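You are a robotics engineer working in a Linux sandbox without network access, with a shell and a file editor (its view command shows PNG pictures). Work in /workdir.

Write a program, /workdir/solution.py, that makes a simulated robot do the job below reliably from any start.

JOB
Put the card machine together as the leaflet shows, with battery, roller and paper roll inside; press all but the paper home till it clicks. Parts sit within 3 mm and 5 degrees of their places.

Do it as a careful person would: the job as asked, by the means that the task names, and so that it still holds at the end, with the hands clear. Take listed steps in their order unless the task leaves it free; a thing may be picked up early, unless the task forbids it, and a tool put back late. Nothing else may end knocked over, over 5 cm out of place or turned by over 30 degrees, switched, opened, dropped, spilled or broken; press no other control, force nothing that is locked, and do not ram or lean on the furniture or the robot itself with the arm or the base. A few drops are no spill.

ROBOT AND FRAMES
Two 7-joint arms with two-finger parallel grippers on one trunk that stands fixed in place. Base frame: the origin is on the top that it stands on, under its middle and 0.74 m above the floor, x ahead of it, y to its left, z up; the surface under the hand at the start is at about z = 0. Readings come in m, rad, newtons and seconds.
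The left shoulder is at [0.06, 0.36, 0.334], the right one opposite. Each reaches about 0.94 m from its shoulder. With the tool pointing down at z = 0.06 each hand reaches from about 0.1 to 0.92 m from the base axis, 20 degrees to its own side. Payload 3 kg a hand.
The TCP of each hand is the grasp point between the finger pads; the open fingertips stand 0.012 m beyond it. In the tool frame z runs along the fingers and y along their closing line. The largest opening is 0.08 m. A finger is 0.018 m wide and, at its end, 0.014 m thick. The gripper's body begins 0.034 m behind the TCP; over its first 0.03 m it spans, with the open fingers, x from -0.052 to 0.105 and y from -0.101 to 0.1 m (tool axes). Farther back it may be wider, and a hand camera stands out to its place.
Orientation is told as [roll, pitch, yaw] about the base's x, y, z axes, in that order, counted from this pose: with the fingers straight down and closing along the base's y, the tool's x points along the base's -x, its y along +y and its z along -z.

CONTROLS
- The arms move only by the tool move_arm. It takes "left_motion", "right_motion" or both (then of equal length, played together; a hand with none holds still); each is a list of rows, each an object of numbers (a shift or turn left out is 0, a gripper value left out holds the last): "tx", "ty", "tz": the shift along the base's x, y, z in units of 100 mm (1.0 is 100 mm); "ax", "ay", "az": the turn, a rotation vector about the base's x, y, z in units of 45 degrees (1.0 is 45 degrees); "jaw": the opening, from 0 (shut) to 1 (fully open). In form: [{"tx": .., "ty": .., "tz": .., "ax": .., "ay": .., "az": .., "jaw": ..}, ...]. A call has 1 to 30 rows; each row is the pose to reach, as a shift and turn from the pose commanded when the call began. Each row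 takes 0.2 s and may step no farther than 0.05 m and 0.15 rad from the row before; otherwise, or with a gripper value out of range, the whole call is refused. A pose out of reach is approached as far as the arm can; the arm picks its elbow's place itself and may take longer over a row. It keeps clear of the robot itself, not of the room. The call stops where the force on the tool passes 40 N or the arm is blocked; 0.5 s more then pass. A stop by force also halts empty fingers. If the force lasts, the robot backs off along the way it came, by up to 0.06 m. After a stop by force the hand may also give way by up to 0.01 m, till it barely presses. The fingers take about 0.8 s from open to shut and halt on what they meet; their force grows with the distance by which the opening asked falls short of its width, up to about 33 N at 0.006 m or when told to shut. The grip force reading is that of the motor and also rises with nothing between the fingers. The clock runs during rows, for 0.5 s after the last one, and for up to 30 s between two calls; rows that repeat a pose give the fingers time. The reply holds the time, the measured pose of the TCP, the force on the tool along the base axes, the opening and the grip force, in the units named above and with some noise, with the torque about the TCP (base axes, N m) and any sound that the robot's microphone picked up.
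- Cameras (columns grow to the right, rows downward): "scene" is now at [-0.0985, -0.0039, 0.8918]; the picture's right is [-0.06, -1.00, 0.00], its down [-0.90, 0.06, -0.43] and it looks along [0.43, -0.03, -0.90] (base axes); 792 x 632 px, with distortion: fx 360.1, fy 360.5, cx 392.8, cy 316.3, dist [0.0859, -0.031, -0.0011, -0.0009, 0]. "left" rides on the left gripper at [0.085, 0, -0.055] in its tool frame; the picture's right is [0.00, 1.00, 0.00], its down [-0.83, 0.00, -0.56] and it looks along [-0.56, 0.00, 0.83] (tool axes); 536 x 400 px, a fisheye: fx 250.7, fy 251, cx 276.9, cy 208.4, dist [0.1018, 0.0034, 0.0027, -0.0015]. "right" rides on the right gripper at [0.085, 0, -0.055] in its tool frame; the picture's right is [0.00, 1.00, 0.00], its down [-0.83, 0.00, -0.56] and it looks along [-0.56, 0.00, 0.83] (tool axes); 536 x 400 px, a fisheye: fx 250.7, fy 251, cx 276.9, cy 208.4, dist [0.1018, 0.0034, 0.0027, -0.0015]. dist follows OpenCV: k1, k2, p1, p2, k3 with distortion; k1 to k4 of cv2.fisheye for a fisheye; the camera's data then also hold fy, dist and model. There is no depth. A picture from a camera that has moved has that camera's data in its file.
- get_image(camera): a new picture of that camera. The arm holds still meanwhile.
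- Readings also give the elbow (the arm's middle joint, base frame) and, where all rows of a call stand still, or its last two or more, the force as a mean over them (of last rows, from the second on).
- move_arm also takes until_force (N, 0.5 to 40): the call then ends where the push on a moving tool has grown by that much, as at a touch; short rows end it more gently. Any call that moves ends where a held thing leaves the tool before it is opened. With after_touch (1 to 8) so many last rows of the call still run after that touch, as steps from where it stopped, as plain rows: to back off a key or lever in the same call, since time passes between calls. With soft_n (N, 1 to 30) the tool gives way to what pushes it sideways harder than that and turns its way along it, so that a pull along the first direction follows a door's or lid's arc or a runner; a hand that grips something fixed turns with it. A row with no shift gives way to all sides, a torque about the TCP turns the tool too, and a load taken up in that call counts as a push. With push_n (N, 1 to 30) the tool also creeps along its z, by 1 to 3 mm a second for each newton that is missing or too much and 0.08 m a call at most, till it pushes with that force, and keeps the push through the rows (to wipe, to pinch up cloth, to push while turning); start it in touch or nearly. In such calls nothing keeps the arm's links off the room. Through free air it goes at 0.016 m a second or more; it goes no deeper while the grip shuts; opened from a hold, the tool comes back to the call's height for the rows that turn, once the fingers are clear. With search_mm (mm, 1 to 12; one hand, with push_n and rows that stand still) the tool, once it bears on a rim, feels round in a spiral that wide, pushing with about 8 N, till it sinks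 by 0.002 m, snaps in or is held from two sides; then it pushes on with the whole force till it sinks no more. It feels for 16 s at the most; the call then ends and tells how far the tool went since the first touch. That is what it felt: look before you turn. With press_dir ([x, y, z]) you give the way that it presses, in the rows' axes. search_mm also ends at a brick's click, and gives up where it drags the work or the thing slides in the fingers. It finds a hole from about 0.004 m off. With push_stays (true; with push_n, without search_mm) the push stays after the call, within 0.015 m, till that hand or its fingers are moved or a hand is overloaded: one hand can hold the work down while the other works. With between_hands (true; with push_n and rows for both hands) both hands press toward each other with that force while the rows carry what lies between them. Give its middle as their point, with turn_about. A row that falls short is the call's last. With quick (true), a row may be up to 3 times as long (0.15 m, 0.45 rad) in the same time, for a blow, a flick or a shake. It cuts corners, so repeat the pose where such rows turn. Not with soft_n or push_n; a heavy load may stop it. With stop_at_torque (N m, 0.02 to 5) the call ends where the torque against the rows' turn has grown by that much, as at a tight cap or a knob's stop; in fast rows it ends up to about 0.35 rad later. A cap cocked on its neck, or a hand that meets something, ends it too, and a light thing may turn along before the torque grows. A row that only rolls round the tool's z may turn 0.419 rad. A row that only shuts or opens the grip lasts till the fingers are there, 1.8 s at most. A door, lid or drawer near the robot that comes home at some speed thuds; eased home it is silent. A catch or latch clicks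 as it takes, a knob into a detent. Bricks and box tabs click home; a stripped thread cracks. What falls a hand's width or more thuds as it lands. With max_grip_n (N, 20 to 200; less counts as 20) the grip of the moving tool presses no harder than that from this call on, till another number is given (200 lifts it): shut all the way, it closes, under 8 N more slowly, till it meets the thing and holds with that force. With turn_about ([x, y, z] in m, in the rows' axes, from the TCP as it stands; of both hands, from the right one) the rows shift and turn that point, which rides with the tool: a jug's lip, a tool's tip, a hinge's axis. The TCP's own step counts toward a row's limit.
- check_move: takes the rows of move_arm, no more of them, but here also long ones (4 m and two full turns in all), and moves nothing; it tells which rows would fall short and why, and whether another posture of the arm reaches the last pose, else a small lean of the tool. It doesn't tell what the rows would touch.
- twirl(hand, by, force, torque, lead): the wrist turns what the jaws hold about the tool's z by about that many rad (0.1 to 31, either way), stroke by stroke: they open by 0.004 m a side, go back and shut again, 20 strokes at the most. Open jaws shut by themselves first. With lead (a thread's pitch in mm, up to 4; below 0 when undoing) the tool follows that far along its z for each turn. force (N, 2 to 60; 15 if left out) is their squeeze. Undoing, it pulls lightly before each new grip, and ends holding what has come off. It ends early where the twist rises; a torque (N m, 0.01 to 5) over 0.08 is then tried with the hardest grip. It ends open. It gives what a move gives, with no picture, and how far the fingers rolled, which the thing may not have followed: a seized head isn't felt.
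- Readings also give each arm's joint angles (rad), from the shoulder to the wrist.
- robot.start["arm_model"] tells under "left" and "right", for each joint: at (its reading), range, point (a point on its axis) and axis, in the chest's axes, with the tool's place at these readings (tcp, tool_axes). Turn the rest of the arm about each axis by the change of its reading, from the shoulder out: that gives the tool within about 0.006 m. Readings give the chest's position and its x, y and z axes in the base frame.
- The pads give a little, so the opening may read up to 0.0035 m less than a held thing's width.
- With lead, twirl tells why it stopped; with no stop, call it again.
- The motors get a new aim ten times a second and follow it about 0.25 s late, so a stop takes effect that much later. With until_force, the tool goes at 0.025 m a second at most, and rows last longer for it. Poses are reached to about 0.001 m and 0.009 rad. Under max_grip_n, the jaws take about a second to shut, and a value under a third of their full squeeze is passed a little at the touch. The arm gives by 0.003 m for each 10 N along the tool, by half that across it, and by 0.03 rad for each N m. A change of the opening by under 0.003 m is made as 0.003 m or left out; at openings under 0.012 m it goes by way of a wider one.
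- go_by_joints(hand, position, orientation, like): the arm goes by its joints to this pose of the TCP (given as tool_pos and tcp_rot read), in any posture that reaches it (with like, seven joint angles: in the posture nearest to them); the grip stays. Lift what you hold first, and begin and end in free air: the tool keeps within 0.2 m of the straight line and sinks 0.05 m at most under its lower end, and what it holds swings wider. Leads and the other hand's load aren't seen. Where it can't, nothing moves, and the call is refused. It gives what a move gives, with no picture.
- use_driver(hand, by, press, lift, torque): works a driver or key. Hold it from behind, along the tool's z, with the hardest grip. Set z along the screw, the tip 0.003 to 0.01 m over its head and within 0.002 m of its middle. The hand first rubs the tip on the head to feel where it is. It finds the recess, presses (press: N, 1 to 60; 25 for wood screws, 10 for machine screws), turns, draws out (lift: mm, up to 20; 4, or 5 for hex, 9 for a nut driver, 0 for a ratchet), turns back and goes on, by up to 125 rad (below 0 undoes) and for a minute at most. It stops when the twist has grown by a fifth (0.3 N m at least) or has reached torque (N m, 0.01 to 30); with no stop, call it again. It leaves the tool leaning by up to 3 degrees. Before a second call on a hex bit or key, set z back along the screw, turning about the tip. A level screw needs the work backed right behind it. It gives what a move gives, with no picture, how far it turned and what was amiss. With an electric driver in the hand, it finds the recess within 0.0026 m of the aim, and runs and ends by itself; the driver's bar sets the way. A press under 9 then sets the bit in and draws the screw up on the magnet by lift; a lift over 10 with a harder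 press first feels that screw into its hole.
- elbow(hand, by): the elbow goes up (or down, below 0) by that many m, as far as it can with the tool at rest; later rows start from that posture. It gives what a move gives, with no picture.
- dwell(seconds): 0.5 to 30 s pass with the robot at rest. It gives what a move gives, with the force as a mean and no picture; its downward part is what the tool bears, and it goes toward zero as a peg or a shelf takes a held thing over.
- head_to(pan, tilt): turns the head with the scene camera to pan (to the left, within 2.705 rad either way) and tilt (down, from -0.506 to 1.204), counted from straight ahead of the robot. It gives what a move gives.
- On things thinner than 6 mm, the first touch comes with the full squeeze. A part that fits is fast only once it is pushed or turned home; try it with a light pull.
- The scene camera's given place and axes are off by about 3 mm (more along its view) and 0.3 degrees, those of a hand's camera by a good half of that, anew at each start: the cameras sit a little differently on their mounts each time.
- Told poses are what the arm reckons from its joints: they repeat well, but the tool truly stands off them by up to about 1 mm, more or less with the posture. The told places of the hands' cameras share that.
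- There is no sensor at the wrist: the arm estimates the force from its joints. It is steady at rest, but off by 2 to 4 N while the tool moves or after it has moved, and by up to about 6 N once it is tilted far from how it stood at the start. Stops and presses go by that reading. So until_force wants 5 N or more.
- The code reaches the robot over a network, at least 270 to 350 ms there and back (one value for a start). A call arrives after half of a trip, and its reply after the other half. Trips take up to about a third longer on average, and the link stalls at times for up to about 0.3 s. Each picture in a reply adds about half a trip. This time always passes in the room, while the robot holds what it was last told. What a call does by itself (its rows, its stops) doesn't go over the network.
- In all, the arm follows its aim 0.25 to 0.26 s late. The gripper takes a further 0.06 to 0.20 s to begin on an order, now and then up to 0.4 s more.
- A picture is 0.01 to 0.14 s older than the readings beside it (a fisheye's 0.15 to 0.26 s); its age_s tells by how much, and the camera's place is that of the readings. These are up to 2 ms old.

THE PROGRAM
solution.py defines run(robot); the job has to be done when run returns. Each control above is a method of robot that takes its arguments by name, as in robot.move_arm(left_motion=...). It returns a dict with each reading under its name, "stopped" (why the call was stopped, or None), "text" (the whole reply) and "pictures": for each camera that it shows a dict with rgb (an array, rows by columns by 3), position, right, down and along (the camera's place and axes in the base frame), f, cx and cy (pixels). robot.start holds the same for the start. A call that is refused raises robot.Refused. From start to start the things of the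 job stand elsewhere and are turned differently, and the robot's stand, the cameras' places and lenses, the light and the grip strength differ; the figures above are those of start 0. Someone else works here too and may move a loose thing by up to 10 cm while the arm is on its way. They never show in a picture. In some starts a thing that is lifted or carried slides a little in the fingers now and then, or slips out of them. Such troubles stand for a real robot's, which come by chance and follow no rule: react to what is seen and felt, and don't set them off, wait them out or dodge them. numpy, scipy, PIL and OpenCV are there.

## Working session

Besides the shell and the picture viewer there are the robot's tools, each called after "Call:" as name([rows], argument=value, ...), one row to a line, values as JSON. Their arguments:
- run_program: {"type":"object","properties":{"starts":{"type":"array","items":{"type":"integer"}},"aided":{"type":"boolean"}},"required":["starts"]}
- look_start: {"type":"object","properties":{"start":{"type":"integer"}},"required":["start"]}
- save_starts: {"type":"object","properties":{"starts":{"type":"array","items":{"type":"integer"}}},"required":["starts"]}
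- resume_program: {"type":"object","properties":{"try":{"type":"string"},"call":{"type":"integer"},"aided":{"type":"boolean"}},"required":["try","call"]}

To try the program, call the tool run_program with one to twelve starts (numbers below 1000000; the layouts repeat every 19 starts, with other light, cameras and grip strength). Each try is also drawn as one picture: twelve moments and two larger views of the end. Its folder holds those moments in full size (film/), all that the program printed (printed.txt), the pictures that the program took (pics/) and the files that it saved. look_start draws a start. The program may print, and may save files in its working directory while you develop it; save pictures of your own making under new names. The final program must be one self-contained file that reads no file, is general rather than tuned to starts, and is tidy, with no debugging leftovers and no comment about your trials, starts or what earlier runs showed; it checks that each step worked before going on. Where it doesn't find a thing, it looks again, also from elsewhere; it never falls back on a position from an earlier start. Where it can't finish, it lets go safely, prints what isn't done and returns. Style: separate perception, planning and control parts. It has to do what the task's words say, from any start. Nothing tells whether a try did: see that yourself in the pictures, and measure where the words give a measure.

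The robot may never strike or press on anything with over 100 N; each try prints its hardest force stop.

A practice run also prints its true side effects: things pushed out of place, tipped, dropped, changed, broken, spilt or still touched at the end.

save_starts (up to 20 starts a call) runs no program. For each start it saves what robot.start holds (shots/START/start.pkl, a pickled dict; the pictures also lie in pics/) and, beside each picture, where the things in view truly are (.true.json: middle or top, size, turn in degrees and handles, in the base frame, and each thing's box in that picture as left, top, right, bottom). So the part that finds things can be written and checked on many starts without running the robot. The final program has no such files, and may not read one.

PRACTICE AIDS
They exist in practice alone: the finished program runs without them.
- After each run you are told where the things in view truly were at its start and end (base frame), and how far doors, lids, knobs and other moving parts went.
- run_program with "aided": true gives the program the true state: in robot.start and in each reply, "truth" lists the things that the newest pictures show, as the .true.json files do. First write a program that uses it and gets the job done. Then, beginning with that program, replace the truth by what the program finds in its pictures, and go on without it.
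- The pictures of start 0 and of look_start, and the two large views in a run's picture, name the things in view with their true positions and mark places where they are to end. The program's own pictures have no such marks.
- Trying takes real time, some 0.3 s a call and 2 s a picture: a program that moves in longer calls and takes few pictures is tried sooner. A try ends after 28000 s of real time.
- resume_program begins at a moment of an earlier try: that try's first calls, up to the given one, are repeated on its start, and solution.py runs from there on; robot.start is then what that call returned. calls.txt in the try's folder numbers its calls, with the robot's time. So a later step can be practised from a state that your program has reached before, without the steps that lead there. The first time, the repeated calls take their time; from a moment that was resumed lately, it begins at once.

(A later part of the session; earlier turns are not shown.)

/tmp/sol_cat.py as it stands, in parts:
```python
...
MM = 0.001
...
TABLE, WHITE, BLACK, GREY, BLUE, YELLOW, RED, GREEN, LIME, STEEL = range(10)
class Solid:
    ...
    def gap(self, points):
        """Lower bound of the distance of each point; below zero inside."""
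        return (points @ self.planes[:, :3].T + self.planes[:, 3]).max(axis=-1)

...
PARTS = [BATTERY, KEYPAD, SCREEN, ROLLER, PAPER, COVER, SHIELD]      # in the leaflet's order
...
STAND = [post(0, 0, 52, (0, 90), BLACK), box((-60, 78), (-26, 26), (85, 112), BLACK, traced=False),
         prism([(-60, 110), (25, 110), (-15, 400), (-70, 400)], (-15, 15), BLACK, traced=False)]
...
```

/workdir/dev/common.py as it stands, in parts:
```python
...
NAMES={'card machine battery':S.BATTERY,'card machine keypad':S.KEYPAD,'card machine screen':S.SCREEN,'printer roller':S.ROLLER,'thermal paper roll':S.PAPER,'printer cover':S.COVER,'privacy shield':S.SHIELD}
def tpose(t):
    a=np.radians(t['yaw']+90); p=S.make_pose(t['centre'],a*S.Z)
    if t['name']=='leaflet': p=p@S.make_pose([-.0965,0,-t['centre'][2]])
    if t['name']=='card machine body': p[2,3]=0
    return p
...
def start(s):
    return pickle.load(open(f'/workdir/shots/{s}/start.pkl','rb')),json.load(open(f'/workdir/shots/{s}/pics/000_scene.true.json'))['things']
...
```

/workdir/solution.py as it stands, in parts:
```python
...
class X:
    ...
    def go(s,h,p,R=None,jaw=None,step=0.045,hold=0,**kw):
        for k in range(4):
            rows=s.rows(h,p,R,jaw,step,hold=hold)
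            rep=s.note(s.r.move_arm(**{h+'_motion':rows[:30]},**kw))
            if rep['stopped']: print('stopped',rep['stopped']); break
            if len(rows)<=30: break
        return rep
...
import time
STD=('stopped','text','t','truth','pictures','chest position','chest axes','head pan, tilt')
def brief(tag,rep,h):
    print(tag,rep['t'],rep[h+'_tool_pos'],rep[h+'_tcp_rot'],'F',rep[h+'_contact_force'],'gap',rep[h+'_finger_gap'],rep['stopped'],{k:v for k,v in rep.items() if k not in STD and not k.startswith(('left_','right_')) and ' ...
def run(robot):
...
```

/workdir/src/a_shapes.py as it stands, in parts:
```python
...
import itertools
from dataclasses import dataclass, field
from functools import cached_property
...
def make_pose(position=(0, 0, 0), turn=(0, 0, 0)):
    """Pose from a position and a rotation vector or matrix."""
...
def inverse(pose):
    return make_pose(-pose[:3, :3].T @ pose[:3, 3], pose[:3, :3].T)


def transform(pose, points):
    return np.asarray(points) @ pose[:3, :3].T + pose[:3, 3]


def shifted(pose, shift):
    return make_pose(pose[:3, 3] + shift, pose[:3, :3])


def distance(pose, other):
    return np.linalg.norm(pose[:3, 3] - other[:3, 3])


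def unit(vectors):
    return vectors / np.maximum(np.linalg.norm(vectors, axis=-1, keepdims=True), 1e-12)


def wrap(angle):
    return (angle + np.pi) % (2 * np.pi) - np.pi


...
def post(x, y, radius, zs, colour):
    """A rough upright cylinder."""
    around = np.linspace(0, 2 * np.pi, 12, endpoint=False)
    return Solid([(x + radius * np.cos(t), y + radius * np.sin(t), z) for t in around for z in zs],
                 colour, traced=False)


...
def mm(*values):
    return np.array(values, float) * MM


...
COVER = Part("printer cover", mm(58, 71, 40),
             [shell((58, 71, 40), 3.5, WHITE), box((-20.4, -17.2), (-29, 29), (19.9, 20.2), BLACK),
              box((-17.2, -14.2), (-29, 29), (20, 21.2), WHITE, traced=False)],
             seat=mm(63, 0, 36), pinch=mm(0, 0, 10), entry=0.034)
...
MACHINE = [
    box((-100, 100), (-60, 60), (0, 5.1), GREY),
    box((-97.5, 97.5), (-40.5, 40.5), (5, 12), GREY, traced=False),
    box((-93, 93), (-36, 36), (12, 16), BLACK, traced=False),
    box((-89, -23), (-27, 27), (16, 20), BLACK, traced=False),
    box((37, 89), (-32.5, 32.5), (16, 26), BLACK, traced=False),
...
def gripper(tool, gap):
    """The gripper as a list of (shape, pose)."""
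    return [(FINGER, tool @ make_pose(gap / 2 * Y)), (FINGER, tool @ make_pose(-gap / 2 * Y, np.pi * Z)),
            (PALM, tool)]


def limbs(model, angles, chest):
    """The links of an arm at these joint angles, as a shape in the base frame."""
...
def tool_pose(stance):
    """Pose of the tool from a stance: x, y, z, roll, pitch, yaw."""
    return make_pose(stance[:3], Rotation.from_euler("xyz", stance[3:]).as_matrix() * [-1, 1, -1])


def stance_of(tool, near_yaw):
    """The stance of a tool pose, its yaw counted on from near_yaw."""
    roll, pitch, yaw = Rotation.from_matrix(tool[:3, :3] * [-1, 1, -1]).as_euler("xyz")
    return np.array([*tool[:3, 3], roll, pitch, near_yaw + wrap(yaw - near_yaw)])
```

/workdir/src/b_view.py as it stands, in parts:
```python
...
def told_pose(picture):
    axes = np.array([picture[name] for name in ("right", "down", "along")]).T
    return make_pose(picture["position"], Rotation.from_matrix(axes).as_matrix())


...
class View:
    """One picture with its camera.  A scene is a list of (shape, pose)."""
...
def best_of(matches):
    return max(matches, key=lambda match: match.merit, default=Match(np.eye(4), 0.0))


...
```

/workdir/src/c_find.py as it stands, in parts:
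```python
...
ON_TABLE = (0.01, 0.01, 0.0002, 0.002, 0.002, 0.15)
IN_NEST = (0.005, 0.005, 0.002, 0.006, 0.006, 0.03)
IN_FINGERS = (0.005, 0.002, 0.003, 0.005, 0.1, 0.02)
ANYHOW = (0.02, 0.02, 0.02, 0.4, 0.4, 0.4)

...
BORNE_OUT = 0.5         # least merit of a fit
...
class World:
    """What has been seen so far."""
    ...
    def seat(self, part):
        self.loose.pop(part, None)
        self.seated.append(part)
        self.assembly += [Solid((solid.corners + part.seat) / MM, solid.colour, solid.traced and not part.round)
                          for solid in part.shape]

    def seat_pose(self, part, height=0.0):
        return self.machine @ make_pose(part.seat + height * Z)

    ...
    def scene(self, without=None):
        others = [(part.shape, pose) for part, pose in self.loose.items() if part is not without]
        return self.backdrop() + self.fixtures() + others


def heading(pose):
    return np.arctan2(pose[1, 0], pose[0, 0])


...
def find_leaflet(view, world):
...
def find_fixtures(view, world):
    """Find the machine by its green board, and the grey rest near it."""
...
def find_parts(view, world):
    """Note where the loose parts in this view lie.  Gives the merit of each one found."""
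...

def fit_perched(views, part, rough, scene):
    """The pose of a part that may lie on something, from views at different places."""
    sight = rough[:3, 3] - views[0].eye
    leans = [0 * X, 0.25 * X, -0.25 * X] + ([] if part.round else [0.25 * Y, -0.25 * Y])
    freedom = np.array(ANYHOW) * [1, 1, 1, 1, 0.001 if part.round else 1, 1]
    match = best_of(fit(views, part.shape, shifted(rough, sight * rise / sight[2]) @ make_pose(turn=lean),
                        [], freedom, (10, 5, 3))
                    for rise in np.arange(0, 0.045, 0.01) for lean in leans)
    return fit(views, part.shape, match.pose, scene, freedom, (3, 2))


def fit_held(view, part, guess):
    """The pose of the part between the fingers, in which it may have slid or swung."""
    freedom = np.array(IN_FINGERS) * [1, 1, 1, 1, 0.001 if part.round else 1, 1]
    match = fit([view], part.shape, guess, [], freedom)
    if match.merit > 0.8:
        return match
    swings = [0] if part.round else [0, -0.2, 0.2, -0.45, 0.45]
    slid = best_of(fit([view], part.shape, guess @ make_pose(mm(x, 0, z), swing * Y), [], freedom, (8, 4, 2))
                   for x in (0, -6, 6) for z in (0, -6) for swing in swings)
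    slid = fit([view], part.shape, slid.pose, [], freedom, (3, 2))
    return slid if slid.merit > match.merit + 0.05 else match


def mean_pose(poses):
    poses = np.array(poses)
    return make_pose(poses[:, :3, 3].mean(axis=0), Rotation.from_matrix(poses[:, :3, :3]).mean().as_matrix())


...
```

View /workdir/v/a.png

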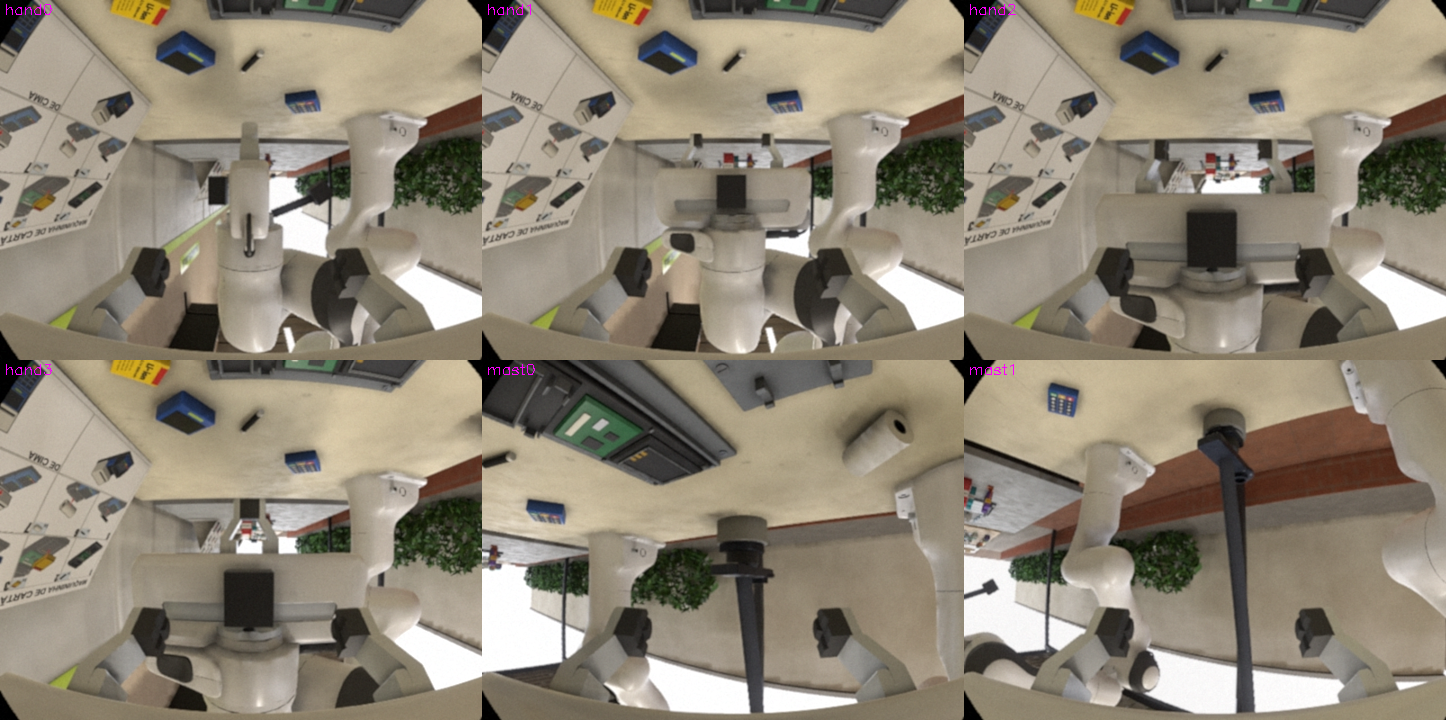

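```bash
cd /workdir && cat > src/d_plan.py <<'EOF'
# ============================================================================
# Planning
# ============================================================================

FULLY_OPEN = 0.08
ROOMY = 0.012           # clearance beyond which more is worth nothing
HOVER = 0.075           # how far from a grasp the hand stops to look
QUARTER_TURNS = Rotation.create_group("O").as_matrix().round()


def surface(xs, ys, zs, spacing):
    """Points on the faces of a box that is given in millimetres."""
    axes = [np.linspace(low, high, int(np.ceil((high - low) / spacing)) + 1) for low, high in (xs, ys, zs)]
    points = np.stack(np.meshgrid(*axes), axis=-1).reshape(-1, 3)
    return points[((points == points.min(axis=0)) | (points == points.max(axis=0))).any(axis=1)] * MM


FINGER_POINTS = np.vstack([surface((-9, 9), (0, 14.5), (-7, 12.2), 5), surface((-10, 10), (8, 21), (-21, -11), 7),
                           surface((-10, 10), (10, 27), (-34, -20), 7)])
HAND_POINTS = np.vstack([surface((-31, 31), (-104, 104), (-108, -33), 14),
                         surface((-55, 109), (-24, 24), (-120, -44), 14)]
                        + [post(0, 0, 85 if z > -180 else 62, (z, z - 15), WHITE).corners
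                           for z in range(-120, -290, -30)])


def hand_points(opening):
    finger = FINGER_POINTS + opening / 2 * Y
    return np.vstack([finger, finger * [1, -1, 1], HAND_POINTS])


class Obstacles:
    """Everything but the table that the hand has to stay clear of."""

    def __init__(self, scene):
        self.things = []
        for shape, pose in scene + [([solid], np.eye(4)) for solid in STAND]:
            corners = transform(pose, np.vstack([solid.corners for solid in shape]))
            self.things.append((shape, inverse(pose), corners.min(axis=0) - ROOMY, corners.max(axis=0) + ROOMY))

    def clearance(self, points, stances):
        """The least distance of some points of the tool from the obstacles, at most ROOMY."""
        points = np.vstack([transform(tool_pose(stance), points) for stance in stances])
        lowest, highest, least = points.min(axis=0), points.max(axis=0), ROOMY
        for shape, into, low, high in self.things:
            if (highest > low).all() and (lowest < high).all():
                near = transform(into, points[((points > low) & (points < high)).all(axis=1)])
                least = min(solid.gap(near).min(initial=least) for solid in shape)
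        return least


def raised(stance, by):
    return stance + [0, 0, by, 0, 0, 0]


def backed_off(stance, by):
    return stance - [*(by * tool_pose(stance)[:3, 2]), 0, 0, 0]


class Reach:
    """Where one arm can hold its tool, roughly, and the ways between such stances."""

    def __init__(self, model):
        self.shoulder = np.array(model["point"][0][:2])
        self.outward = np.sign(self.shoulder[1])
        self.wrist_range = np.sort(np.sign(model["axis"][6][2]) * np.array(model["range"][6]))
        self.parked = np.array([*self.shoulder + (0.24, 0.31 * self.outward), 0.36, 0, 0, 0.9 * self.outward])

    def polar(self, point):
        x, y = point[:2] - self.shoulder
        return np.array([np.hypot(x, y), np.arctan2(y, x)])

    def strain(self, stance):
        """0 for an easy stance, 1 at the edge of what the arm can do."""
        radius, azimuth = self.polar(backed_off(stance, 0.21))
        twist, (low, high) = stance[5] - azimuth, self.wrist_range
        return max(0, (0.34 - radius) / 0.09, (radius - 0.72) / 0.15,
                   (low + 0.4 - twist) / 0.3, (twist - high + 0.4) / 0.3)

    def windings(self, stance):
        """The same tool pose with each yaw that the wrist allows."""
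        options = (stance + [0, 0, 0, 0, 0, turn] for turn in (0, -2 * np.pi, 2 * np.pi))
        return [option for option in options if self.strain(option) < 1]

    def between(self, start, goal, shift, turn):
        """Steps up to the goal: straight over a short way, else swinging round the shoulder."""
        shares = np.linspace(0, 1, 201)[:, None]
        path = start + shares * (goal - start)
        if np.linalg.norm((goal - start)[:2]) > 0.1:
            radius, azimuth = (self.polar(start) + shares * (self.polar(goal) - self.polar(start))).T
            path[:, :2] = self.shoulder + (radius * [np.cos(azimuth), np.sin(azimuth)]).T
        speed = np.linalg.norm(np.diff(path[:, :3], axis=0), axis=1).max() * 200
        count = int(max(speed / shift, np.abs(goal - start)[3:].sum() / turn)) + 1
        return list(np.transpose([np.interp(np.arange(1, count + 1) / count, shares[:, 0], row) for row in path.T]))

    def along(self, start, route, shift, turn):
        return [step for a, b in zip([start] + route, route) for step in self.between(a, b, shift, turn)]

    def routes(self, start, goal):
        """Ways to the goal, the plainest first."""
        yield [goal]
        level = max(start[2], goal[2])
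        for height in (level, level + 0.025, level + 0.05, max(level, 0.2), 0.36):
            up, over = raised(start, height - start[2]), raised(goal, height - goal[2])
            hub = [0.3, 0.04 * self.outward, height, 0, 0]
            yield [up, over, goal]
            yield [up, np.array(hub + [(start[5] + goal[5]) / 2]), over, goal]
            yield [up, np.array(hub + [start[5]]), np.array(hub + [goal[5]]), over, goal]

    def route(self, start, goal, obstacles, points):
        """The plainest way that keeps these points of the tool clear, or None."""
        needed = min(0.8 * ROOMY, obstacles.clearance(points, [start, goal]) - 0.001)
        for route in self.routes(start, goal):
            steps = self.along(start, route, 0.015, 0.12)
            if (max(map(self.strain, steps)) < max(1.1, self.strain(start) + 0.1)
                    and all(obstacles.clearance(points, [step]) >= needed for step in steps)):
                return route
        return None


@dataclass
class Hold:
    """How a part sits in a hand."""
    part: Part
    pose: np.ndarray        # in the tool frame
    width: float

    def points(self):
        spans = np.outer(self.part.size / MM, [-0.5, 0.5])
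        return np.vstack([hand_points(self.width), transform(self.pose, surface(*spans, 8))])

    def level_pitch(self):
        """The pitch of the tool that brings a face of the part down, the bottom if it can."""
        across = self.pose[:3, np.abs(self.pose[1, :3]).argmin()]
        if self.part.round:
            if abs(self.pose[1, 1]) > 0.7:
                return 0.0
            across = self.pose[:3, 1]
        pitches = wrap(np.arange(4) * np.pi / 2 - np.arctan2(across[0], across[2]))
        return max(pitches[np.abs(pitches) < 0.85], key=self.uprightness)

    def uprightness(self, pitch):
        """1 if the part lies as in the machine at this pitch of the tool, 0 on its side, -1 on its back."""
        up = (tool_pose([0, 0, 0, 0, pitch, 0]) @ self.pose)[2, :3]
        return 1 - abs(up[1]) if self.part.round else up[2]

    def ready(self):
        """Whether the part can go into the machine as it is held."""
        pitch = self.level_pitch()
        x, _, z = tool_pose([0, 0, 0, 0, pitch, 0])[:3, :3] @ -self.pose[:3, 3]
        return (abs(self.pose[1, 1]) > 0.95 and abs(pitch) < 0.3 and self.uprightness(pitch) > 0.9
                and abs(x) < max(0.005, self.part.size[0] / 4) and z > self.part.pinch[2] - 0.002)

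    def stance_for(self, target, near_yaw):
        """The stance that brings a part held by its sides to a level target pose."""
        if self.part.round:
            yaw = heading(target) + np.pi * np.round((near_yaw - heading(target)) / np.pi)
            angles = [0, 0, yaw + np.arctan(self.pose[0, 1] / -self.pose[1, 1])]
        else:
            angles = [0, *stance_of(target @ inverse(self.pose), near_yaw)[4:]]
        return np.array([*target[:3, 3] - transform(tool_pose([0, 0, 0, *angles]), self.pose[:3, 3]), *angles])


@dataclass
class Grasp:
    stance: np.ndarray
    opening: float
    hold: Hold
    cost: float

    @property
    def hover(self):
        return backed_off(self.stance, HOVER)


def pinches(part, pose):
    """Ways to close the fingers on a part: stance, width, and how far each is from the ideal."""
    if part.round and abs(pose[2, 1]) < 0.7:
        sideways = unit(np.cross(pose[:3, 1], Z))
        pose = make_pose(pose[:3, 3], np.transpose([sideways, pose[:3, 1], np.cross(sideways, pose[:3, 1])]))
    for turn in QUARTER_TURNS:
        frame = pose @ make_pose(turn=turn)
        if frame[2, 2] < 0.7 or (part.open_sided and not turn[1, 1]):
            continue
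        length, width, height = np.abs(part.size @ turn)
        pinch = part.pinch @ turn if turn[2, 2] == 1 else (height / 2 - 0.004) * Z
        shortest_bite = 0.003 if part.round else 0.005
        most_rise = min(height / 2 + 0.012 - shortest_bite - pinch[2], 0.009)
        farthest = max(0.006, length / 3)
        for pitch, slide, rise in itertools.product((0, -0.26, 0.26, -0.52, 0.52, -0.78, 0.78),
                                                    (0, -0.5, 0.5, -1, 1), (0, 0.5, 1)):
            tool = frame @ tool_pose([*pinch + slide * farthest * X + rise * most_rise * Z, 0, pitch, 0])
            short = 0.0018 - transform(tool, hand_points(width + 0.01))[:, 2].min()
            if short <= (1 - rise) * most_rise:
                yield raised(stance_of(tool, 0), max(short, 0)), width, 4 * abs(pitch) + abs(slide) + 2 * rise


def grasps(part, pose, obstacles):
    """The grasps that have room, the best first."""
    found = []
    for stance, width, cost in sorted(pinches(part, pose), key=lambda pinch: pinch[2]):
        for play in (0.009, 0.005, 0.003):
            opening = min(width + 2 * play, FULLY_OPEN)
            way_in = [backed_off(stance, by) for by in (0, 0.02, 0.045, HOVER)]
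            room = obstacles.clearance(hand_points(opening), way_in)
            if room > play - 0.002 or room < -0.007:
                break
        if room > 0.0007:
            hold = Hold(part, inverse(tool_pose(stance)) @ pose, width)
            cost += 0.004 / room + 4 * (not hold.ready()) + 20 * (1 - hold.uprightness(hold.level_pitch()))
            found.append(Grasp(stance, opening, hold, cost))
    return sorted(found, key=lambda grasp: grasp.cost)


def set_downs(hold, reach, start, obstacles):
    """Stances that lay the held part on a free spot, from where it is easy to take; the nearest first."""
    pitch, half = hold.level_pitch(), np.hypot(*hold.part.size[:2]) / 2 / MM + 25
    corners = np.vstack([solid.corners for solid in hold.part.shape])
    around = surface((-half, half), (-half, half), (-60, 0), 10)
    spots = sorted(itertools.product(np.arange(0.18, 0.47, 0.02), np.arange(-0.34, 0.35, 0.02)),
                   key=lambda spot: np.linalg.norm(spot - start[:2]))
    for spot in (spot for spot in spots if obstacles.clearance(around, [[*spot, 0.002, 0, 0, 0]]) > 0.004):
        for yaw in start[5] + np.array([0, -0.6, 0.6, -1.2, 1.2, -2, 2]):
            held = tool_pose([0, 0, 0, 0, pitch, yaw]) @ hold.pose
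            stance = np.array([*spot - held[:2, 3], -transform(held, corners)[:, 2].min(), 0, pitch, yaw])
            lowest = transform(tool_pose(stance), hand_points(hold.width))[:, 2].min()
            stance = raised(stance, max(0.001 - lowest, 0))
            if reach.strain(stance) < 0.7 and obstacles.clearance(hold.points(), [stance]) >= ROOMY:
                yield stance
                break


def vantages(place, reach, start, obstacles):
    """Stances from which a hand's camera sees a place well, the handiest first."""
    stances = [np.array([place[0] - back * np.cos(yaw), place[1] - back * np.sin(yaw), 0.15, 0, 0, yaw])
               for yaw in np.radians(np.arange(-270, 271, 30)) for back in (-0.02, 0.04)]
    stances.sort(key=lambda stance: 4 * reach.strain(stance) + abs(stance[5] - start[5]))
    return (stance for stance in stances
            if reach.strain(stance) < 0.9 and obstacles.clearance(HAND_POINTS, [stance]) >= ROOMY)


EOF
cat > dev/t_plan.py <<'EOF'
from common import *
from sol import *
import time
np.set_printoptions(suppress=True,linewidth=200,precision=3)
for s in (map(int,sys.argv[1:]) if sys.argv[1:] else range(19)):
    st,T=start(s); TT={t['name']:tpose(t) for t in T}
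    v=View(st['pictures']['scene'],hiding=[(limbs(st['arm_model'][h],st[h+'_joint angles'],st['chest position']),np.eye(4)) for h in('left','right')])
    w=World(); find_leaflet(v,w); find_fixtures(v,w)
    w.machine=make_pose([.271 if w.machine[0,3]<.296 else .321,round(w.machine[1,3]*20)/20,0]); w.rest=shifted(w.machine,[-.003,-.135,0])
    w.loose={NAMES[k]:p for k,p in TT.items() if k in NAMES}
    R={h:Reach(st['arm_model'][h]) for h in('left','right')}; out=f'{s}'; t0=time.time()
    for part in PARTS:
        ob=Obstacles(w.scene(part)); G=grasps(part,w.loose[part],ob)
        O=sorted([(g.cost+2*R[h].strain(x),h,x,g) for g in G for h in R for x in R[h].windings(g.stance)],key=lambda o:o[0])
        if not O: out+=f'\n   {part.name} NONE'
        else:
            c,h,x,g=O[0]; rt=R[h].route(R[h].parked,backed_off(x,HOVER),Obstacles(w.scene()),hand_points(.08))
            if c>1.0 or rt is None: out+=f'\n   {part.name} {h} c{c:.1f} {x} open{g.opening:.3f} w{g.hold.width:.3f} ready{g.hold.ready()} room{ob.clearance(hand_points(g.opening),[x])*1000:.1f} strain{R[h].strain(x):.2f} route{rt and len(rt)}'
        w.seat(part)
    print(out,f'{time.time()-t0:.0f}s',flush=True)
EOF
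cd dev; export OMP_NUM_THREADS=1 OPENBLAS_NUM_THREADS=1; (python t_plan.py 0 1 2 3 4 5 6 7 8 > /tmp/o1 2>&1 &); python t_plan.py 9 10 11 12 13 14 15 16 17 18; cat /tmp/o1
```

```text
9 6s
10
   keypad right c1.1 [ 0.47  -0.05   0.019  0.     0.     0.925] open0.070 w0.060 readyTrue room7.0 strain0.00 route1
   paper roll left c5.4 [ 0.138 -0.23   0.02   0.    -0.26  -2.705] open0.048 w0.030 readyFalse room12.0 strain0.00 route1 6s
11
   battery NONE
   keypad right c5.4 [ 0.089  0.214  0.019  0.    -0.26   2.042] open0.080 w0.072 readyFalse room12.0 strain0.00 route1
   roller NONE
   paper roll left c1.4 [ 0.184 -0.251  0.02   0.     0.    -1.815] open0.067 w0.057 readyTrue room4.5 strain0.00 route3
   privacy shield right c9.3 [ 0.408 -0.118  0.035  0.     0.52   1.902] open0.077 w0.067 readyFalse room3.3 strain0.00 route3 5s
12
   keypad left c4.3 [0.43  0.091 0.019 0.    0.    0.314] open0.080 w0.072 readyFalse room12.0 strain0.00 route1 4s
13 5s
14
   battery right c2.2 [ 0.467 -0.093  0.017  0.    -0.26   1.117] open0.046 w0.036 readyTrue room5.8 strain0.00 route1
   privacy shield left c8.3 [ 0.179 -0.24   0.03   0.    -0.52  -3.473] open0.077 w0.067 readyFalse room3.3 strain0.00 route3 5s
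15
   battery left c1.5 [ 0.125 -0.052  0.017  0.    -0.26  -4.067] open0.054 w0.036 readyTrue room9.6 strain0.00 route1
   roller left c5.3 [ 0.439 -0.148  0.014  0.     0.     0.471] open0.015 w0.009 readyFalse room3.0 strain0.00 route3
   paper roll left c1.1 [ 0.215 -0.297  0.02   0.     0.    -3.211] open0.075 w0.057 readyTrue room7.1 strain0.00 route3 6s
16
   keypad right c1.7 [0.232 0.298 0.019 0.    0.    1.326] open0.066 w0.060 readyTrue room2.3 strain0.00 route3
   paper roll left c4.6 [ 0.101 -0.213  0.029  0.    -0.26  -1.047] open0.063 w0.057 readyTrue room2.5 strain0.00 route1 5s
17 5s
18
   battery left c8.9 [ 0.108 -0.035  0.017 -0.     0.78   0.   ] open0.046 w0.036 readyFalse room3.1 strain0.00 route1 5s
0
   printer cover left c1.2 [ 0.303 -0.388  0.03   0.     0.    -0.192] open0.080 w0.071 readyTrue room12.0 strain0.44 route3 6s
1 6s
2
   keypad right c1.9 [0.286 0.445 0.019 0.    0.    2.269] open0.078 w0.060 readyTrue room12.0 strain0.77 route3
   paper roll left c1.5 [0.462 0.023 0.02  0.    0.    0.803] open0.063 w0.057 readyTrue room2.7 strain0.00 route1 5s
3
   privacy shield left c1.0 [ 0.274 -0.381  0.03   0.     0.     0.105] open0.080 w0.067 readyTrue room12.0 strain0.34 route1 6s
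4
   keypad right c1.0 [0.095 0.197 0.019 0.    0.    2.007] open0.078 w0.060 readyTrue room7.8 strain0.00 route1
   roller left c2.9 [ 0.141  0.081  0.017  0.     0.52  -0.489] open0.076 w0.058 readyTrue room11.2 strain0.00 route1
   paper roll left c4.3 [ 0.213 -0.272  0.02   0.     0.    -2.723] open0.048 w0.030 readyFalse room12.0 strain0.00 route1 6s
5
   keypad right c4.9 [0.192 0.252 0.019 0.    0.    2.339] open0.080 w0.072 readyFalse room9.5 strain0.00 route3
   roller left c1.6 [ 0.444  0.117  0.016  0.     0.26  -1.833] open0.068 w0.058 readyTrue room6.9 strain0.00 route1 5s
6 5s
7
   roller right c4.3 [0.262 0.134 0.018 0.    0.    1.641] open0.027 w0.009 readyFalse room12.0 strain0.00 route1 6s
8
   battery left c4.3 [ 0.422  0.122  0.017  0.     0.    -0.297] open0.068 w0.050 readyFalse room12.0 strain0.00 route1
   roller left c2.3 [ 0.355  0.028  0.014  0.     0.    -1.588] open0.064 w0.058 readyTrue room2.2 strain0.00 route1
   paper roll left c6.8 [ 0.106 -0.06   0.02   0.    -0.26  -3.63 ] open0.040 w0.030 readyFalse room5.0 strain0.00 route1 7s
```

```bash
cd /workdir && cat > src/e_job.py <<'EOF'
# ============================================================================
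# Control
# ============================================================================

TRAVEL, CARRY, CREEP = 0.04, 0.028, 0.004        # length of a row
TURN = 0.13                                      # turn of a row
TOUCH = 9                                        # newtons that count as a touch


class Setback(Exception):
    """A step did not work out: the hands have to come clear and look again."""


class Arm:
    """One arm with its gripper and camera."""

    def __init__(self, robot, side):
        self.robot, self.side = robot, side
        self.model = robot.start["arm_model"][side]
        self.reach = Reach(self.model)
        self.correction = np.eye(4)         # of its camera's told pose
        self.hold = None
        self.clicked = False
        self.note(robot.start)

    def note(self, reply):
        position, angles, self.joints, self.gap = (
            reply[f"{self.side}_{name}"] for name in ("tool_pos", "tcp_rot", "joint angles", "finger_gap"))
        wound = self.reach.polar(position)[1] + self.reach.wrist_sense * self.joints[6]
        self.stance = stance_of(tool_pose([*position, *angles]), wound)
        self.clicked |= any(sound in str(reply.get("heard")) for sound in ("snap", "click"))

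    @property
    def tool(self):
        return tool_pose(self.stance)

    def is_at(self, stance, shift=0.003, turn=0.03):
        error = np.abs(self.stance - stance)
        return np.linalg.norm(error[:3]) < shift and error[3:].max() < turn

    def points(self):
        return self.hold.points() if self.hold else hand_points(FULLY_OPEN)

    def limbs(self):
        return limbs(self.model, self.joints, self.robot.start["chest position"]), np.eye(4)

    def view(self):
        picture = self.robot.get_image(camera=self.side)["pictures"][self.side]
        return View(picture, self.correction, gripper(self.tool, self.gap))

    def motion(self, origin, steps, opening=None):
        """The rows that lead from a stance through others."""
        rows, turn = [], np.zeros(3)
        for step in steps:
            short = Rotation.from_matrix(tool_pose(step)[:3, :3] @ tool_pose(origin)[:3, :3].T).as_rotvec()
            long = short - 2 * np.pi * unit(short)
            turn = short if np.linalg.norm(short - turn) <= np.linalg.norm(long - turn) else long
            values = [*(step - origin)[:3] / 0.1, *turn / (np.pi / 4)]
            values += [] if opening is None else [min(opening / FULLY_OPEN, 1)]
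            rows.append(dict(zip(("tx", "ty", "tz", "ax", "ay", "az", "jaw"), map(float, values))))
        return {f"{self.side}_motion": rows}

    def can_follow(self, route):
        steps = self.reach.along(self.stance, route, 0.15, 0.8)
        try:
            return "fall short" not in self.robot.check_move(**self.motion(self.stance, steps))["text"]
        except self.robot.Refused:
            return False

    def send(self, origin, steps, opening=None, **options):
        """One call of the robot.  Gives whether it was stopped."""
        try:
            reply = self.robot.move_arm(**self.motion(origin, steps, opening), **options)
        except self.robot.Refused as refusal:
            raise Setback(f"a move was refused ({refusal})") from refusal
        self.note(reply)
        if self.hold and (self.gap < self.hold.width - 0.005 or "left the" in str(reply["stopped"])):
            self.hold = None
            raise Setback("it slipped out of the fingers")
        return bool(reply["stopped"])

    def follow(self, route, pace, opening=None, **options):
        """Go through some stances and settle.  Gives whether something stopped the hand."""
        origin, steps = self.stance, self.reach.along(self.stance, route, pace, TURN)
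        while steps:
            batch, steps = steps[:22], steps[22:]
            if self.send(origin, batch if steps else batch + 2 * batch[-1:], opening, **options):
                return True
            origin = batch[-1]
        return False

    def move(self, *route, opening=None):
        """Go through free air."""
        for stances in (route, route[-1:]):
            if self.follow([*stances], CARRY if self.hold else TRAVEL, opening):
                raise Setback("the arm was stopped on its way")
            if self.is_at(route[-1]):
                return
            if not self.is_at(route[-1], 0.03, 0.3):
                break
        raise Setback("the arm fell short")

    def feel(self, *route):
        """Creep on till a touch.  Gives whether there was one."""
        return self.follow([*route], CREEP, until_force=TOUCH)

    def press(self, force, **options):
        self.send(self.stance, 6 * [self.stance], push_n=force, **options)

    def set_opening(self, opening):
        self.hold = None
        self.send(self.stance, [self.stance], opening)


# ============================================================================
# The job
# ============================================================================

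TRIES = 8               # for each part
PRESSES = (14, 22, 30)  # newtons, tried in turn till a part clicks


class Job:
    def __init__(self, robot):
        self.robot = robot
        self.arms = [Arm(robot, side) for side in ("left", "right")]
        self.world = World()
        self.head_error = np.eye(4)         # takes what the scene camera shows to where it is

    # Looking ------------------------------------------------------------

    def survey(self, picture=None):
        """Look over the bench with the scene camera."""
        picture = picture or self.robot.get_image(camera="scene")["pictures"]["scene"]
        camera = told_pose(picture)
        view = View(picture, inverse(camera) @ self.head_error @ camera, [arm.limbs() for arm in self.arms])
        find_leaflet(view, self.world)
        if self.world.machine is None:
            find_fixtures(view, self.world)
        find_parts(view, self.world)

    def find_machine(self):
        pan, tilt = self.robot.start["head pan, tilt"]
        self.survey(self.robot.start["pictures"]["scene"])
        self.come_clear()
        for turn in (0, 0.4, -0.4):
            if self.world.machine is None:
                self.robot.head_to(pan=pan + turn, tilt=tilt)
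                self.survey()
        return self.world.machine is not None

    def calibrate(self, arm):
        """Look at the machine from two sides, to place it and the hand's camera exactly."""
        world, cameras, sightings = self.world, [], []
        for yaw in (0, -np.pi * arm.reach.outward):
            self.travel(arm, [np.array([*world.machine[:2, 3], 0.115, 0, 0, yaw])])
            view = arm.view()
            match = best_of(fit([view], MACHINE, shifted(world.machine, x * X), [], IN_NEST, (14, 8, 4, 2, 2))
                            for x in (0, -0.01, 0.01))
            if match.merit < BORNE_OUT:
                raise Setback("the machine was not recognised from close by")
            cameras.append(view.pose)
            sightings.append(fit([view], MACHINE, match.pose, [], IN_NEST, (2, 2)).pose)
        machine, arm.correction = calibrate(cameras, sightings)
        error = make_pose(machine[:3, 3] - world.machine[:3, 3])
        self.head_error = error @ self.head_error
        world.shift(error)
        world.machine = machine

    def search(self, part):
        """Look for a part with the hands' cameras: by the machine, by the mast, then all over the bench."""
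        places = [self.world.machine[:2, 3], (0.12, 0)]
        places += itertools.product((0.3, 0.46, 0.15), (-0.18, 0.18, 0, -0.4, 0.4))
        for place in places:
            arm = min(self.arms, key=lambda arm: abs(arm.reach.polar(place)[0] - 0.5))
            self.come_clear(but=arm)
            try:
                self.travel(arm, vantages(place, arm.reach, arm.stance, Obstacles(self.world.scene())))
            except Setback:
                continue
            if part in find_parts(arm.view(), self.world):
                return
        raise Setback("it is nowhere to be seen")

    def inspect(self, arm, part):
        """Measure a loose part from above; from two places, if it may be resting on something."""
        world, view = self.world, arm.view()
        if part not in find_parts(view, world):
            del world.loose[part]
            raise Setback("it is not where it was")
        pose, scene = world.loose[part], world.scene(part)
        if not touches(part, pose, Obstacles(scene)) and fit([view], part.shape, pose, scene, ON_TABLE, (2,)).merit > 0.7:
            return
        self.travel(arm, side_steps(arm.stance, Obstacles(world.scene())))
        match = fit_perched([view, arm.view()], part, pose, scene)
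        if match.merit > BORNE_OUT:
            world.loose[part] = match.pose

    def look_at_hold(self, arm):
        """Measure how the part sits in the fingers.  Gives the view and how well it showed that."""
        view = arm.view()
        match = fit_held(view, arm.hold.part, arm.tool @ arm.hold.pose)
        if match.merit > BORNE_OUT:
            arm.hold.pose = inverse(arm.tool) @ match.pose
        return view, match.merit

    def seat_in(self, view, part, pose):
        """The part's seat as this view shows it, with the part itself at a pose."""
        world = self.world
        others = [(other.shape, place) for other, place in world.loose.items() if other is not part]
        match = fit([view], world.assembly, world.machine, [(part.shape, pose)] + others, IN_NEST)
        return (match.pose if match.merit > BORNE_OUT else world.machine) @ make_pose(part.seat)

    def look_at_seat(self, arm, part):
        """The seat and the pose of a part that was let go in it, or None if it is not there."""
        view = arm.view()
        seat = self.seat_in(view, part, self.world.seat_pose(part))
        match = fit_seated(view, part, seat, self.world)
        return (seat, match.pose) if match.merit > BORNE_OUT / 2 else None

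    # Moving -------------------------------------------------------------

    def way_to(self, arm, goal, then=()):
        """A clear route to a stance that the arm can follow, and go on from; or None."""
        obstacles = Obstacles(self.world.scene(arm.hold and arm.hold.part))
        route = arm.reach.route(arm.stance, goal, obstacles, arm.points())
        return route if route and arm.can_follow([*route, *then]) else None

    def travel(self, arm, goals):
        """Go to the first of these stances that can be reached."""
        for goal in itertools.islice(goals, 8):
            route = self.way_to(arm, goal)
            if route:
                return arm.move(*route, opening=None if arm.hold else FULLY_OPEN)
        raise Setback("there is no clear way")

    def come_clear(self, but=None):
        """Lay down whatever is held and park the arms."""
        for arm in self.arms:
            parked = arm.reach.parked
            for attempt in range(3):
                if arm is but or arm.is_at(parked, 0.02, 0.1):
                    break
                try:
                    arm.move(backed_off(arm.stance, np.clip(0.11 - arm.stance[2], 0.01, HOVER)))
                    if arm.hold:
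                        self.set_down(arm, anywhere=attempt > 0)
                    route = arm.reach.route(arm.stance, parked, Obstacles(self.world.scene()), arm.points())
                    arm.move(*route or [raised(arm.stance, parked[2] - arm.stance[2]), parked], opening=FULLY_OPEN)
                except Setback as setback:
                    print(f"Parking the {arm.side} arm: {setback}.")

    # Handling -----------------------------------------------------------

    def choose_grasp(self, part):
        """The best arm and grasp for a part, and the route to where it looks before gripping."""
        options = [(arm, replace(grasp, stance=stance))
                   for grasp in grasps(part, self.world.loose[part], Obstacles(self.world.scene(part)))
                   for arm in self.arms for stance in arm.reach.windings(grasp.stance)]
        options.sort(key=lambda option: option[1].cost_for(option[0].reach, option[0].stance))
        refused = []
        for arm, grasp in options:
            if sum(other is arm and np.allclose(angles, grasp.stance[3:], atol=0.1) for other, angles in refused) > 2:
                continue
            self.come_clear(but=arm)
            route = self.way_to(arm, grasp.hover, [grasp.stance])
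            if route:
                return arm, grasp, route
            refused.append((arm, grasp.stance[3:]))
        raise Setback("no hand can get at it")

    def pick_up(self, part):
        """Take a part and lift it.  Gives the arm that holds it."""
        if part not in self.world.loose:
            self.search(part)
        looked = None
        for _ in range(5):
            arm, grasp, route = self.choose_grasp(part)
            if arm is looked and arm.is_at(grasp.hover, 0.09, 0.6):
                break
            arm.move(*route, opening=FULLY_OPEN)
            self.inspect(arm, part)
            looked = arm
        else:
            raise Setback("it does not stay in one place")
        arm.move(*route, opening=grasp.opening)
        if arm.feel(grasp.stance) and not arm.is_at(grasp.stance, 0.0025):
            raise Setback("the fingers met something on their way down")
        arm.set_opening(0)
        if not -0.004 < arm.gap - grasp.hold.width < 0.002:
            arm.set_opening(grasp.opening)
            raise Setback("the fingers did not close on it squarely")
        arm.hold = grasp.hold
        arm.move(backed_off(arm.stance, 0.045))
        if self.look_at_hold(arm)[1] < BORNE_OUT:
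            raise Setback("it does not sit in the fingers as it should")
        return arm

    def let_go(self, arm, rise):
        arm.set_opening(arm.gap + 0.008)
        arm.move(backed_off(arm.stance, rise))

    def set_down(self, arm, anywhere=False):
        """Lay the held part on a free spot, or at a pinch right below the hand."""
        hold, above = arm.hold, 0.03
        if anywhere:
            arm.feel(raised(arm.stance, 0.014 - arm.stance[2]))
        else:
            spots = set_downs(hold, arm.reach, arm.stance, Obstacles(self.world.scene(hold.part)))
            self.travel(arm, (raised(stance, above) for stance in spots))
            arm.feel(raised(arm.stance, -above))
        self.world.loose[hold.part] = arm.tool @ hold.pose
        self.let_go(arm, HOVER)

    def line_up(self, arm):
        """Bring the held part to just above its seat.  Gives the seat as last seen."""
        hold, part = arm.hold, arm.hold.part
        for look in range(5):
            view, _ = self.look_at_hold(arm)
            if not hold.ready():
                raise Setback("it has slid too far in the fingers")
            seat = self.seat_in(view, part, arm.tool @ hold.pose)
            goal = hold.stance_for(shifted(seat, (part.entry + 0.003) * Z), arm.stance[5])
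            error = np.abs(goal - arm.stance)
            if look and np.hypot(*error[:2]) < 0.0003 + 0.0002 * look and error[4] < 0.03 and error[5] < 0.012:
                return seat
            arm.feel(raised(goal, 0.006), goal)     # always arriving from above keeps the joints' friction alike
        raise Setback("it could not be lined up with its seat")

    def press_home(self, arm, **options):
        for force in PRESSES:
            if not arm.clicked:
                arm.press(force, **options)

    def insert(self, arm):
        """Carry the held part to the machine, lower it into its seat and let it go."""
        hold, part = arm.hold, arm.hold.part
        over = self.world.seat_pose(part, max(part.entry + 0.014, 0.028))
        goals = [stance for yaw in (0, np.pi) for stance in arm.reach.windings(hold.stance_for(over, yaw))]
        self.travel(arm, sorted(goals, key=lambda goal: abs(goal[5] - arm.stance[5])))
        arm.clicked = False
        for attempt in range(3):
            seat = self.line_up(arm)
            bottom = hold.stance_for(shifted(seat, part.let_go * Z), arm.stance[5])
            arm.feel(bottom)
            sunk = arm.stance[2] - bottom[2] < 0.002
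            if part.let_go or not part.clicks:
                if sunk:
                    return self.let_go(arm, 0.06)
            else:
                if sunk or attempt:
                    self.press_home(arm, **({} if sunk else {"search_mm": 3}))
                if arm.clicked:
                    return self.let_go(arm, 0.06)
            arm.move(raised(arm.stance, part.entry + 0.01))
        raise Setback("it would not go home")

    def finish(self, arm, part):
        """See that a part lies in its seat, and press it home with the fingertips if it has not clicked."""
        seen = self.look_at_seat(arm, part)
        if seen and part.clicks and not arm.clicked and is_near(part, *seen, 0.005, 0.12):
            top = np.array([*seen[1][:2, 3], seen[0][2, 3] + part.size[2] / 2 + 0.012, *arm.stance[3:]])
            arm.set_opening(0)
            arm.feel(raised(top, 0.025), top)
            self.press_home(arm)
            arm.move(raised(arm.stance, 0.06))
            arm.set_opening(FULLY_OPEN)
            seen = self.look_at_seat(arm, part)
        if part.clicks and not arm.clicked:
            raise Setback("it has not clicked")
        if not arm.clicked and not (seen and is_near(part, *seen, 0.003, np.radians(5))):
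            raise Setback("it does not lie in its place")
        self.world.seat(part)

    def install(self, part):
        """Get one part into its place.  Gives whether that worked."""
        for _ in range(TRIES):
            try:
                self.survey()
                arm = self.pick_up(part)
                if arm.hold.ready():
                    self.insert(arm)
                    self.world.loose[part] = self.world.seat_pose(part)
                    self.finish(arm, part)
                else:
                    self.set_down(arm)
            except Setback as setback:
                print(f"The {part.name}: {setback}.")
            self.come_clear()
            if part in self.world.seated:
                return True
        return False

    def assemble(self):
        if not self.find_machine():
            print("The machine's body is nowhere to be seen.")
            return
        for arm in self.arms:
            try:
                self.calibrate(arm)
            except Setback as setback:
                print(f"The {arm.side} camera stays as it is told: {setback}.")
            self.come_clear()
        for part in PARTS:
            if not self.install(part):
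                return
            print(f"The {part.name} is in.")


def run(robot):
    job = Job(robot)
    job.assemble()
    missing = [part.name for part in PARTS if part not in job.world.seated]
    print(f"Not done: {', '.join(missing)}." if missing else "The card machine is together.")
EOF
python - <<'EOF'
p='/workdir/src/d_plan.py'; s=open(p).read()
s=s.replace('''        self.wrist_range = np.sort(np.sign(model["axis"][6][2]) * np.array(model["range"][6]))
''','''        self.wrist_sense = np.sign(model["axis"][6][2])
        self.wrist_range = np.sort(self.wrist_sense * np.array(model["range"][6]))
''')
s=s.replace('''        return backed_off(self.stance, HOVER)

''','''        return backed_off(self.stance, HOVER)

    def cost_for(self, reach, start):
        """The cost with the effort of an arm that comes from a stance."""
        way = self.hover - start
        return self.cost + 2 * reach.strain(self.stance) + 2 * np.linalg.norm(way[:3]) + 0.2 * abs(way[5])

''')
s=s.replace('''def vantages(''','''def touches(part, pose, obstacles):
    """Whether a part that seems to lie at this pose is in touch with anything but the table."""
    return obstacles.clearance(transform(tool_pose(np.zeros(6)), outside(part)), [stance_of(pose @ tool_pose(np.zeros(6)), 0)]) < 0.001


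def side_steps(stance, obstacles):
    """Clear stances a little aside, for a second look."""
    for step in mm((-60, 0, 0), (0, 55, 0), (0, -55, 0), (50, 0, -20)):
        aside = np.array([*transform(tool_pose(stance), step), *stance[3:]])
        aside[2] = max(aside[2], stance[2])
        if obstacles.clearance(hand_points(FULLY_OPEN), [aside]) >= ROOMY:
            yield aside


def vantages(''')
s=s.replace('''        spans = np.outer(self.part.size / MM, [-0.5, 0.5])
        return np.vstack([hand_points(self.width), transform(self.pose, surface(*spans, 8))])
''','''        return np.vstack([hand_points(self.width), transform(self.pose, outside(self.part))])
''')
s=s.replace('''def hand_points(''','''def outside(part):
    return surface(*np.outer(part.size / MM, [-0.5, 0.5]), 8)


def hand_points(''')
open(p,'w').write(s)
p='/workdir/src/c_find.py'; s=open(p).read()
s=s.replace('''    def seat_pose(''','''    def shift(self, error):
        self.rest, self.leaflet = (pose if pose is None else error @ pose for pose in (self.rest, self.leaflet))
        self.loose = {part: error @ pose for part, pose in self.loose.items()}

    def seat_pose(''')
s=s.replace('''def mean_pose(''','''def fit_seated(view, part, seat, world):
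    """The pose of a part that should lie in its seat."""
    neighbours = [(other.shape, seat @ make_pose(other.seat - part.seat)) for other in world.seated]
    return fit([view], part.shape, seat, neighbours, freedom_of(part, IN_SEAT))


def is_near(part, seat, pose, shift, turn):
    twist = Rotation.from_matrix((inverse(seat) @ pose)[:3, :3]).as_rotvec() * [1, not part.round, 1]
    return distance(seat, pose) < shift and np.linalg.norm(twist) < turn


def mean_pose(''')
s=s.replace('''def fit_perched(''','''def freedom_of(part, freedom):
    """A round part's turn about its own axis does not show."""
    return np.array(freedom) * [1, 1, 1, 1, 0.001 if part.round else 1, 1]


def fit_perched(''')
s=s.replace('np.array(ANYHOW) * [1, 1, 1, 1, 0.001 if part.round else 1, 1]','freedom_of(part, ANYHOW)').replace('np.array(IN_FINGERS) * [1, 1, 1, 1, 0.001 if part.round else 1, 1]','freedom_of(part, IN_FINGERS)')
s=s.replace('ANYHOW = (','IN_SEAT = (0.003, 0.003, 0.002, 0.05, 0.05, 0.05)\nANYHOW = (')
open(p,'w').write(s)
p='/workdir/src/a_shapes.py'; s=open(p).read()
s=s.replace('import dataclass, field','import dataclass, field, replace')
open(p,'w').write(s)
EOF
cat > src/z_dev.py <<'EOF'


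# ---- development logging (not part of the final program) ----
import pickle, time, traceback, sys
np.set_printoptions(suppress=True, linewidth=200, precision=2)
def six(p): return np.r_[p[:3, 3] * 1000, np.degrees(Rotation.from_matrix(p[:3, :3]).as_euler('xyz'))]
class Spy:
    def __init__(s, robot):
        s.robot, s.start, s.Refused, s.n = robot, robot.start, robot.Refused, 0
        s.log = [('start', {}, s.strip(robot.start))]; s.truth = {}
    def strip(s, rep):
        rep = dict(rep); rep['pictures'] = {c: {k: v for k, v in p.items() if k != 'rgb'} for c, p in (rep.get('pictures') or {}).items()}
        return rep
    def __getattr__(s, name):
        def call(**kw):
            s.n += 1
            try: rep = getattr(s.robot, name)(**kw)
            except s.Refused as e:
                print(f'  #{s.n} REFUSED', name, e); s.log.append((name, kw, None)); raise
            s.log.append((name, kw, s.strip(rep)))
            for t in rep.get('truth') or []: s.truth[t['name']] = t
            h = 'left' if 'left_motion' in kw or kw.get('hand') == 'left' else 'right'
            if name == 'check_move':
                if 'short' in rep['text']: print(f'  #{s.n} check', rep['text'][:260].replace('\n', ' '))
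            elif name in ('move_arm', 'go_by_joints'):
                odd = {k: v for k, v in rep.items() if k not in ('stopped', 'text', 't', 'truth', 'pictures', 'chest position', 'chest axes', 'head pan, tilt') and not k.startswith(('left_', 'right_')) and 'allow' not in k}
                if rep['stopped'] or odd or 'push_n' in kw:
                    print(f'  #{s.n} t{rep["t"]}', h, {k: v for k, v in kw.items() if 'motion' not in k}, rep[h + '_tool_pos'], rep[h + '_tcp_rot'], 'F', rep[h + '_contact_force'], 'gap', rep[h + '_finger_gap'], str(rep['stopped'])[:150], odd)
            return rep
        return call
def after(owner, name, say):
    old = getattr(owner, name) if owner else globals()[name]
    def new(*a, **k):
        r = old(*a, **k); say(r, *a); return r
    setattr(owner, name, new) if owner else globals().__setitem__(name, new)
def true(part):
    t = [t for n, t in SPY.truth.items() if n.endswith(part.name)]
    return (t[0]['centre'], (t[0]['yaw'] + 270) % 360 - 180, t[0]['tilt']) if t else ''
after(None, 'find_parts', lambda r, v, w: print(f'  #{SPY.n} found', ' '.join(f'{p.name[:3] if p is not COVER else "cov"}:{m:.2f}@{w.loose[p][0,3]*1e3:.0f},{w.loose[p][1,3]*1e3:.0f},{np.degrees(heading(w.loose[p])):.0f}' for p, m in r.items())))
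after(None, 'calibrate', lambda r, *a: print('  calib', six(r[0]), six(r[1])))
after(None, 'fit_perched', lambda r, v, part, *a: print(f'  #{SPY.n} perched', six(r.pose), round(r.merit, 2), true(part)))
after(None, 'fit_seated', lambda r, v, part, seat, w: print(f'  #{SPY.n} seated', six(inverse(seat) @ r.pose), round(r.merit, 2), true(part)))
after(Job, 'choose_grasp', lambda r, j, part: print(f'  #{SPY.n} grasp', part.name, r[0].side, r[1].stance * [1e3, 1e3, 1e3, 57.3, 57.3, 57.3], f'open {r[1].opening:.3f} cost {r[1].cost:.1f} legs {len(r[2])}', true(part)))
after(Job, 'look_at_hold', lambda r, j, arm: print(f'  #{SPY.n} hold', six(tool_pose(np.zeros(6)) @ arm.hold.pose), round(r[1], 2)))
after(Job, 'seat_in', lambda r, j, v, part, pose: print(f'      rel', six(inverse(r) @ pose), 'mach', six(inverse(j.world.seat_pose(part)) @ r)))
plain_run = run
def run(robot):
    global SPY
    SPY = Spy(robot); t0 = time.process_time()
    try: plain_run(SPY)
    except Exception: traceback.print_exc(file=sys.stdout)
    print('cpu', round(time.process_time() - t0), 'calls', SPY.n)
    pickle.dump(SPY.log, open('log.pkl', 'wb'))
EOF
cat > build.sh <<'EOF'
#!/bin/sh
cd /workdir
if [ "$1" = final ]; then cat src/[a-e]_*.py > solution.py; else cat src/[a-e]_*.py src/z_dev.py > solution.py; fi
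python -c "import solution" && wc -l solution.py; rm -rf __pycache__
EOF
chmod +x build.sh; ./build.sh; df -h /workdir | tail -1
```

```text
1487 solution.py
/dev/vda        252G  1.7G   80G   3% /
```

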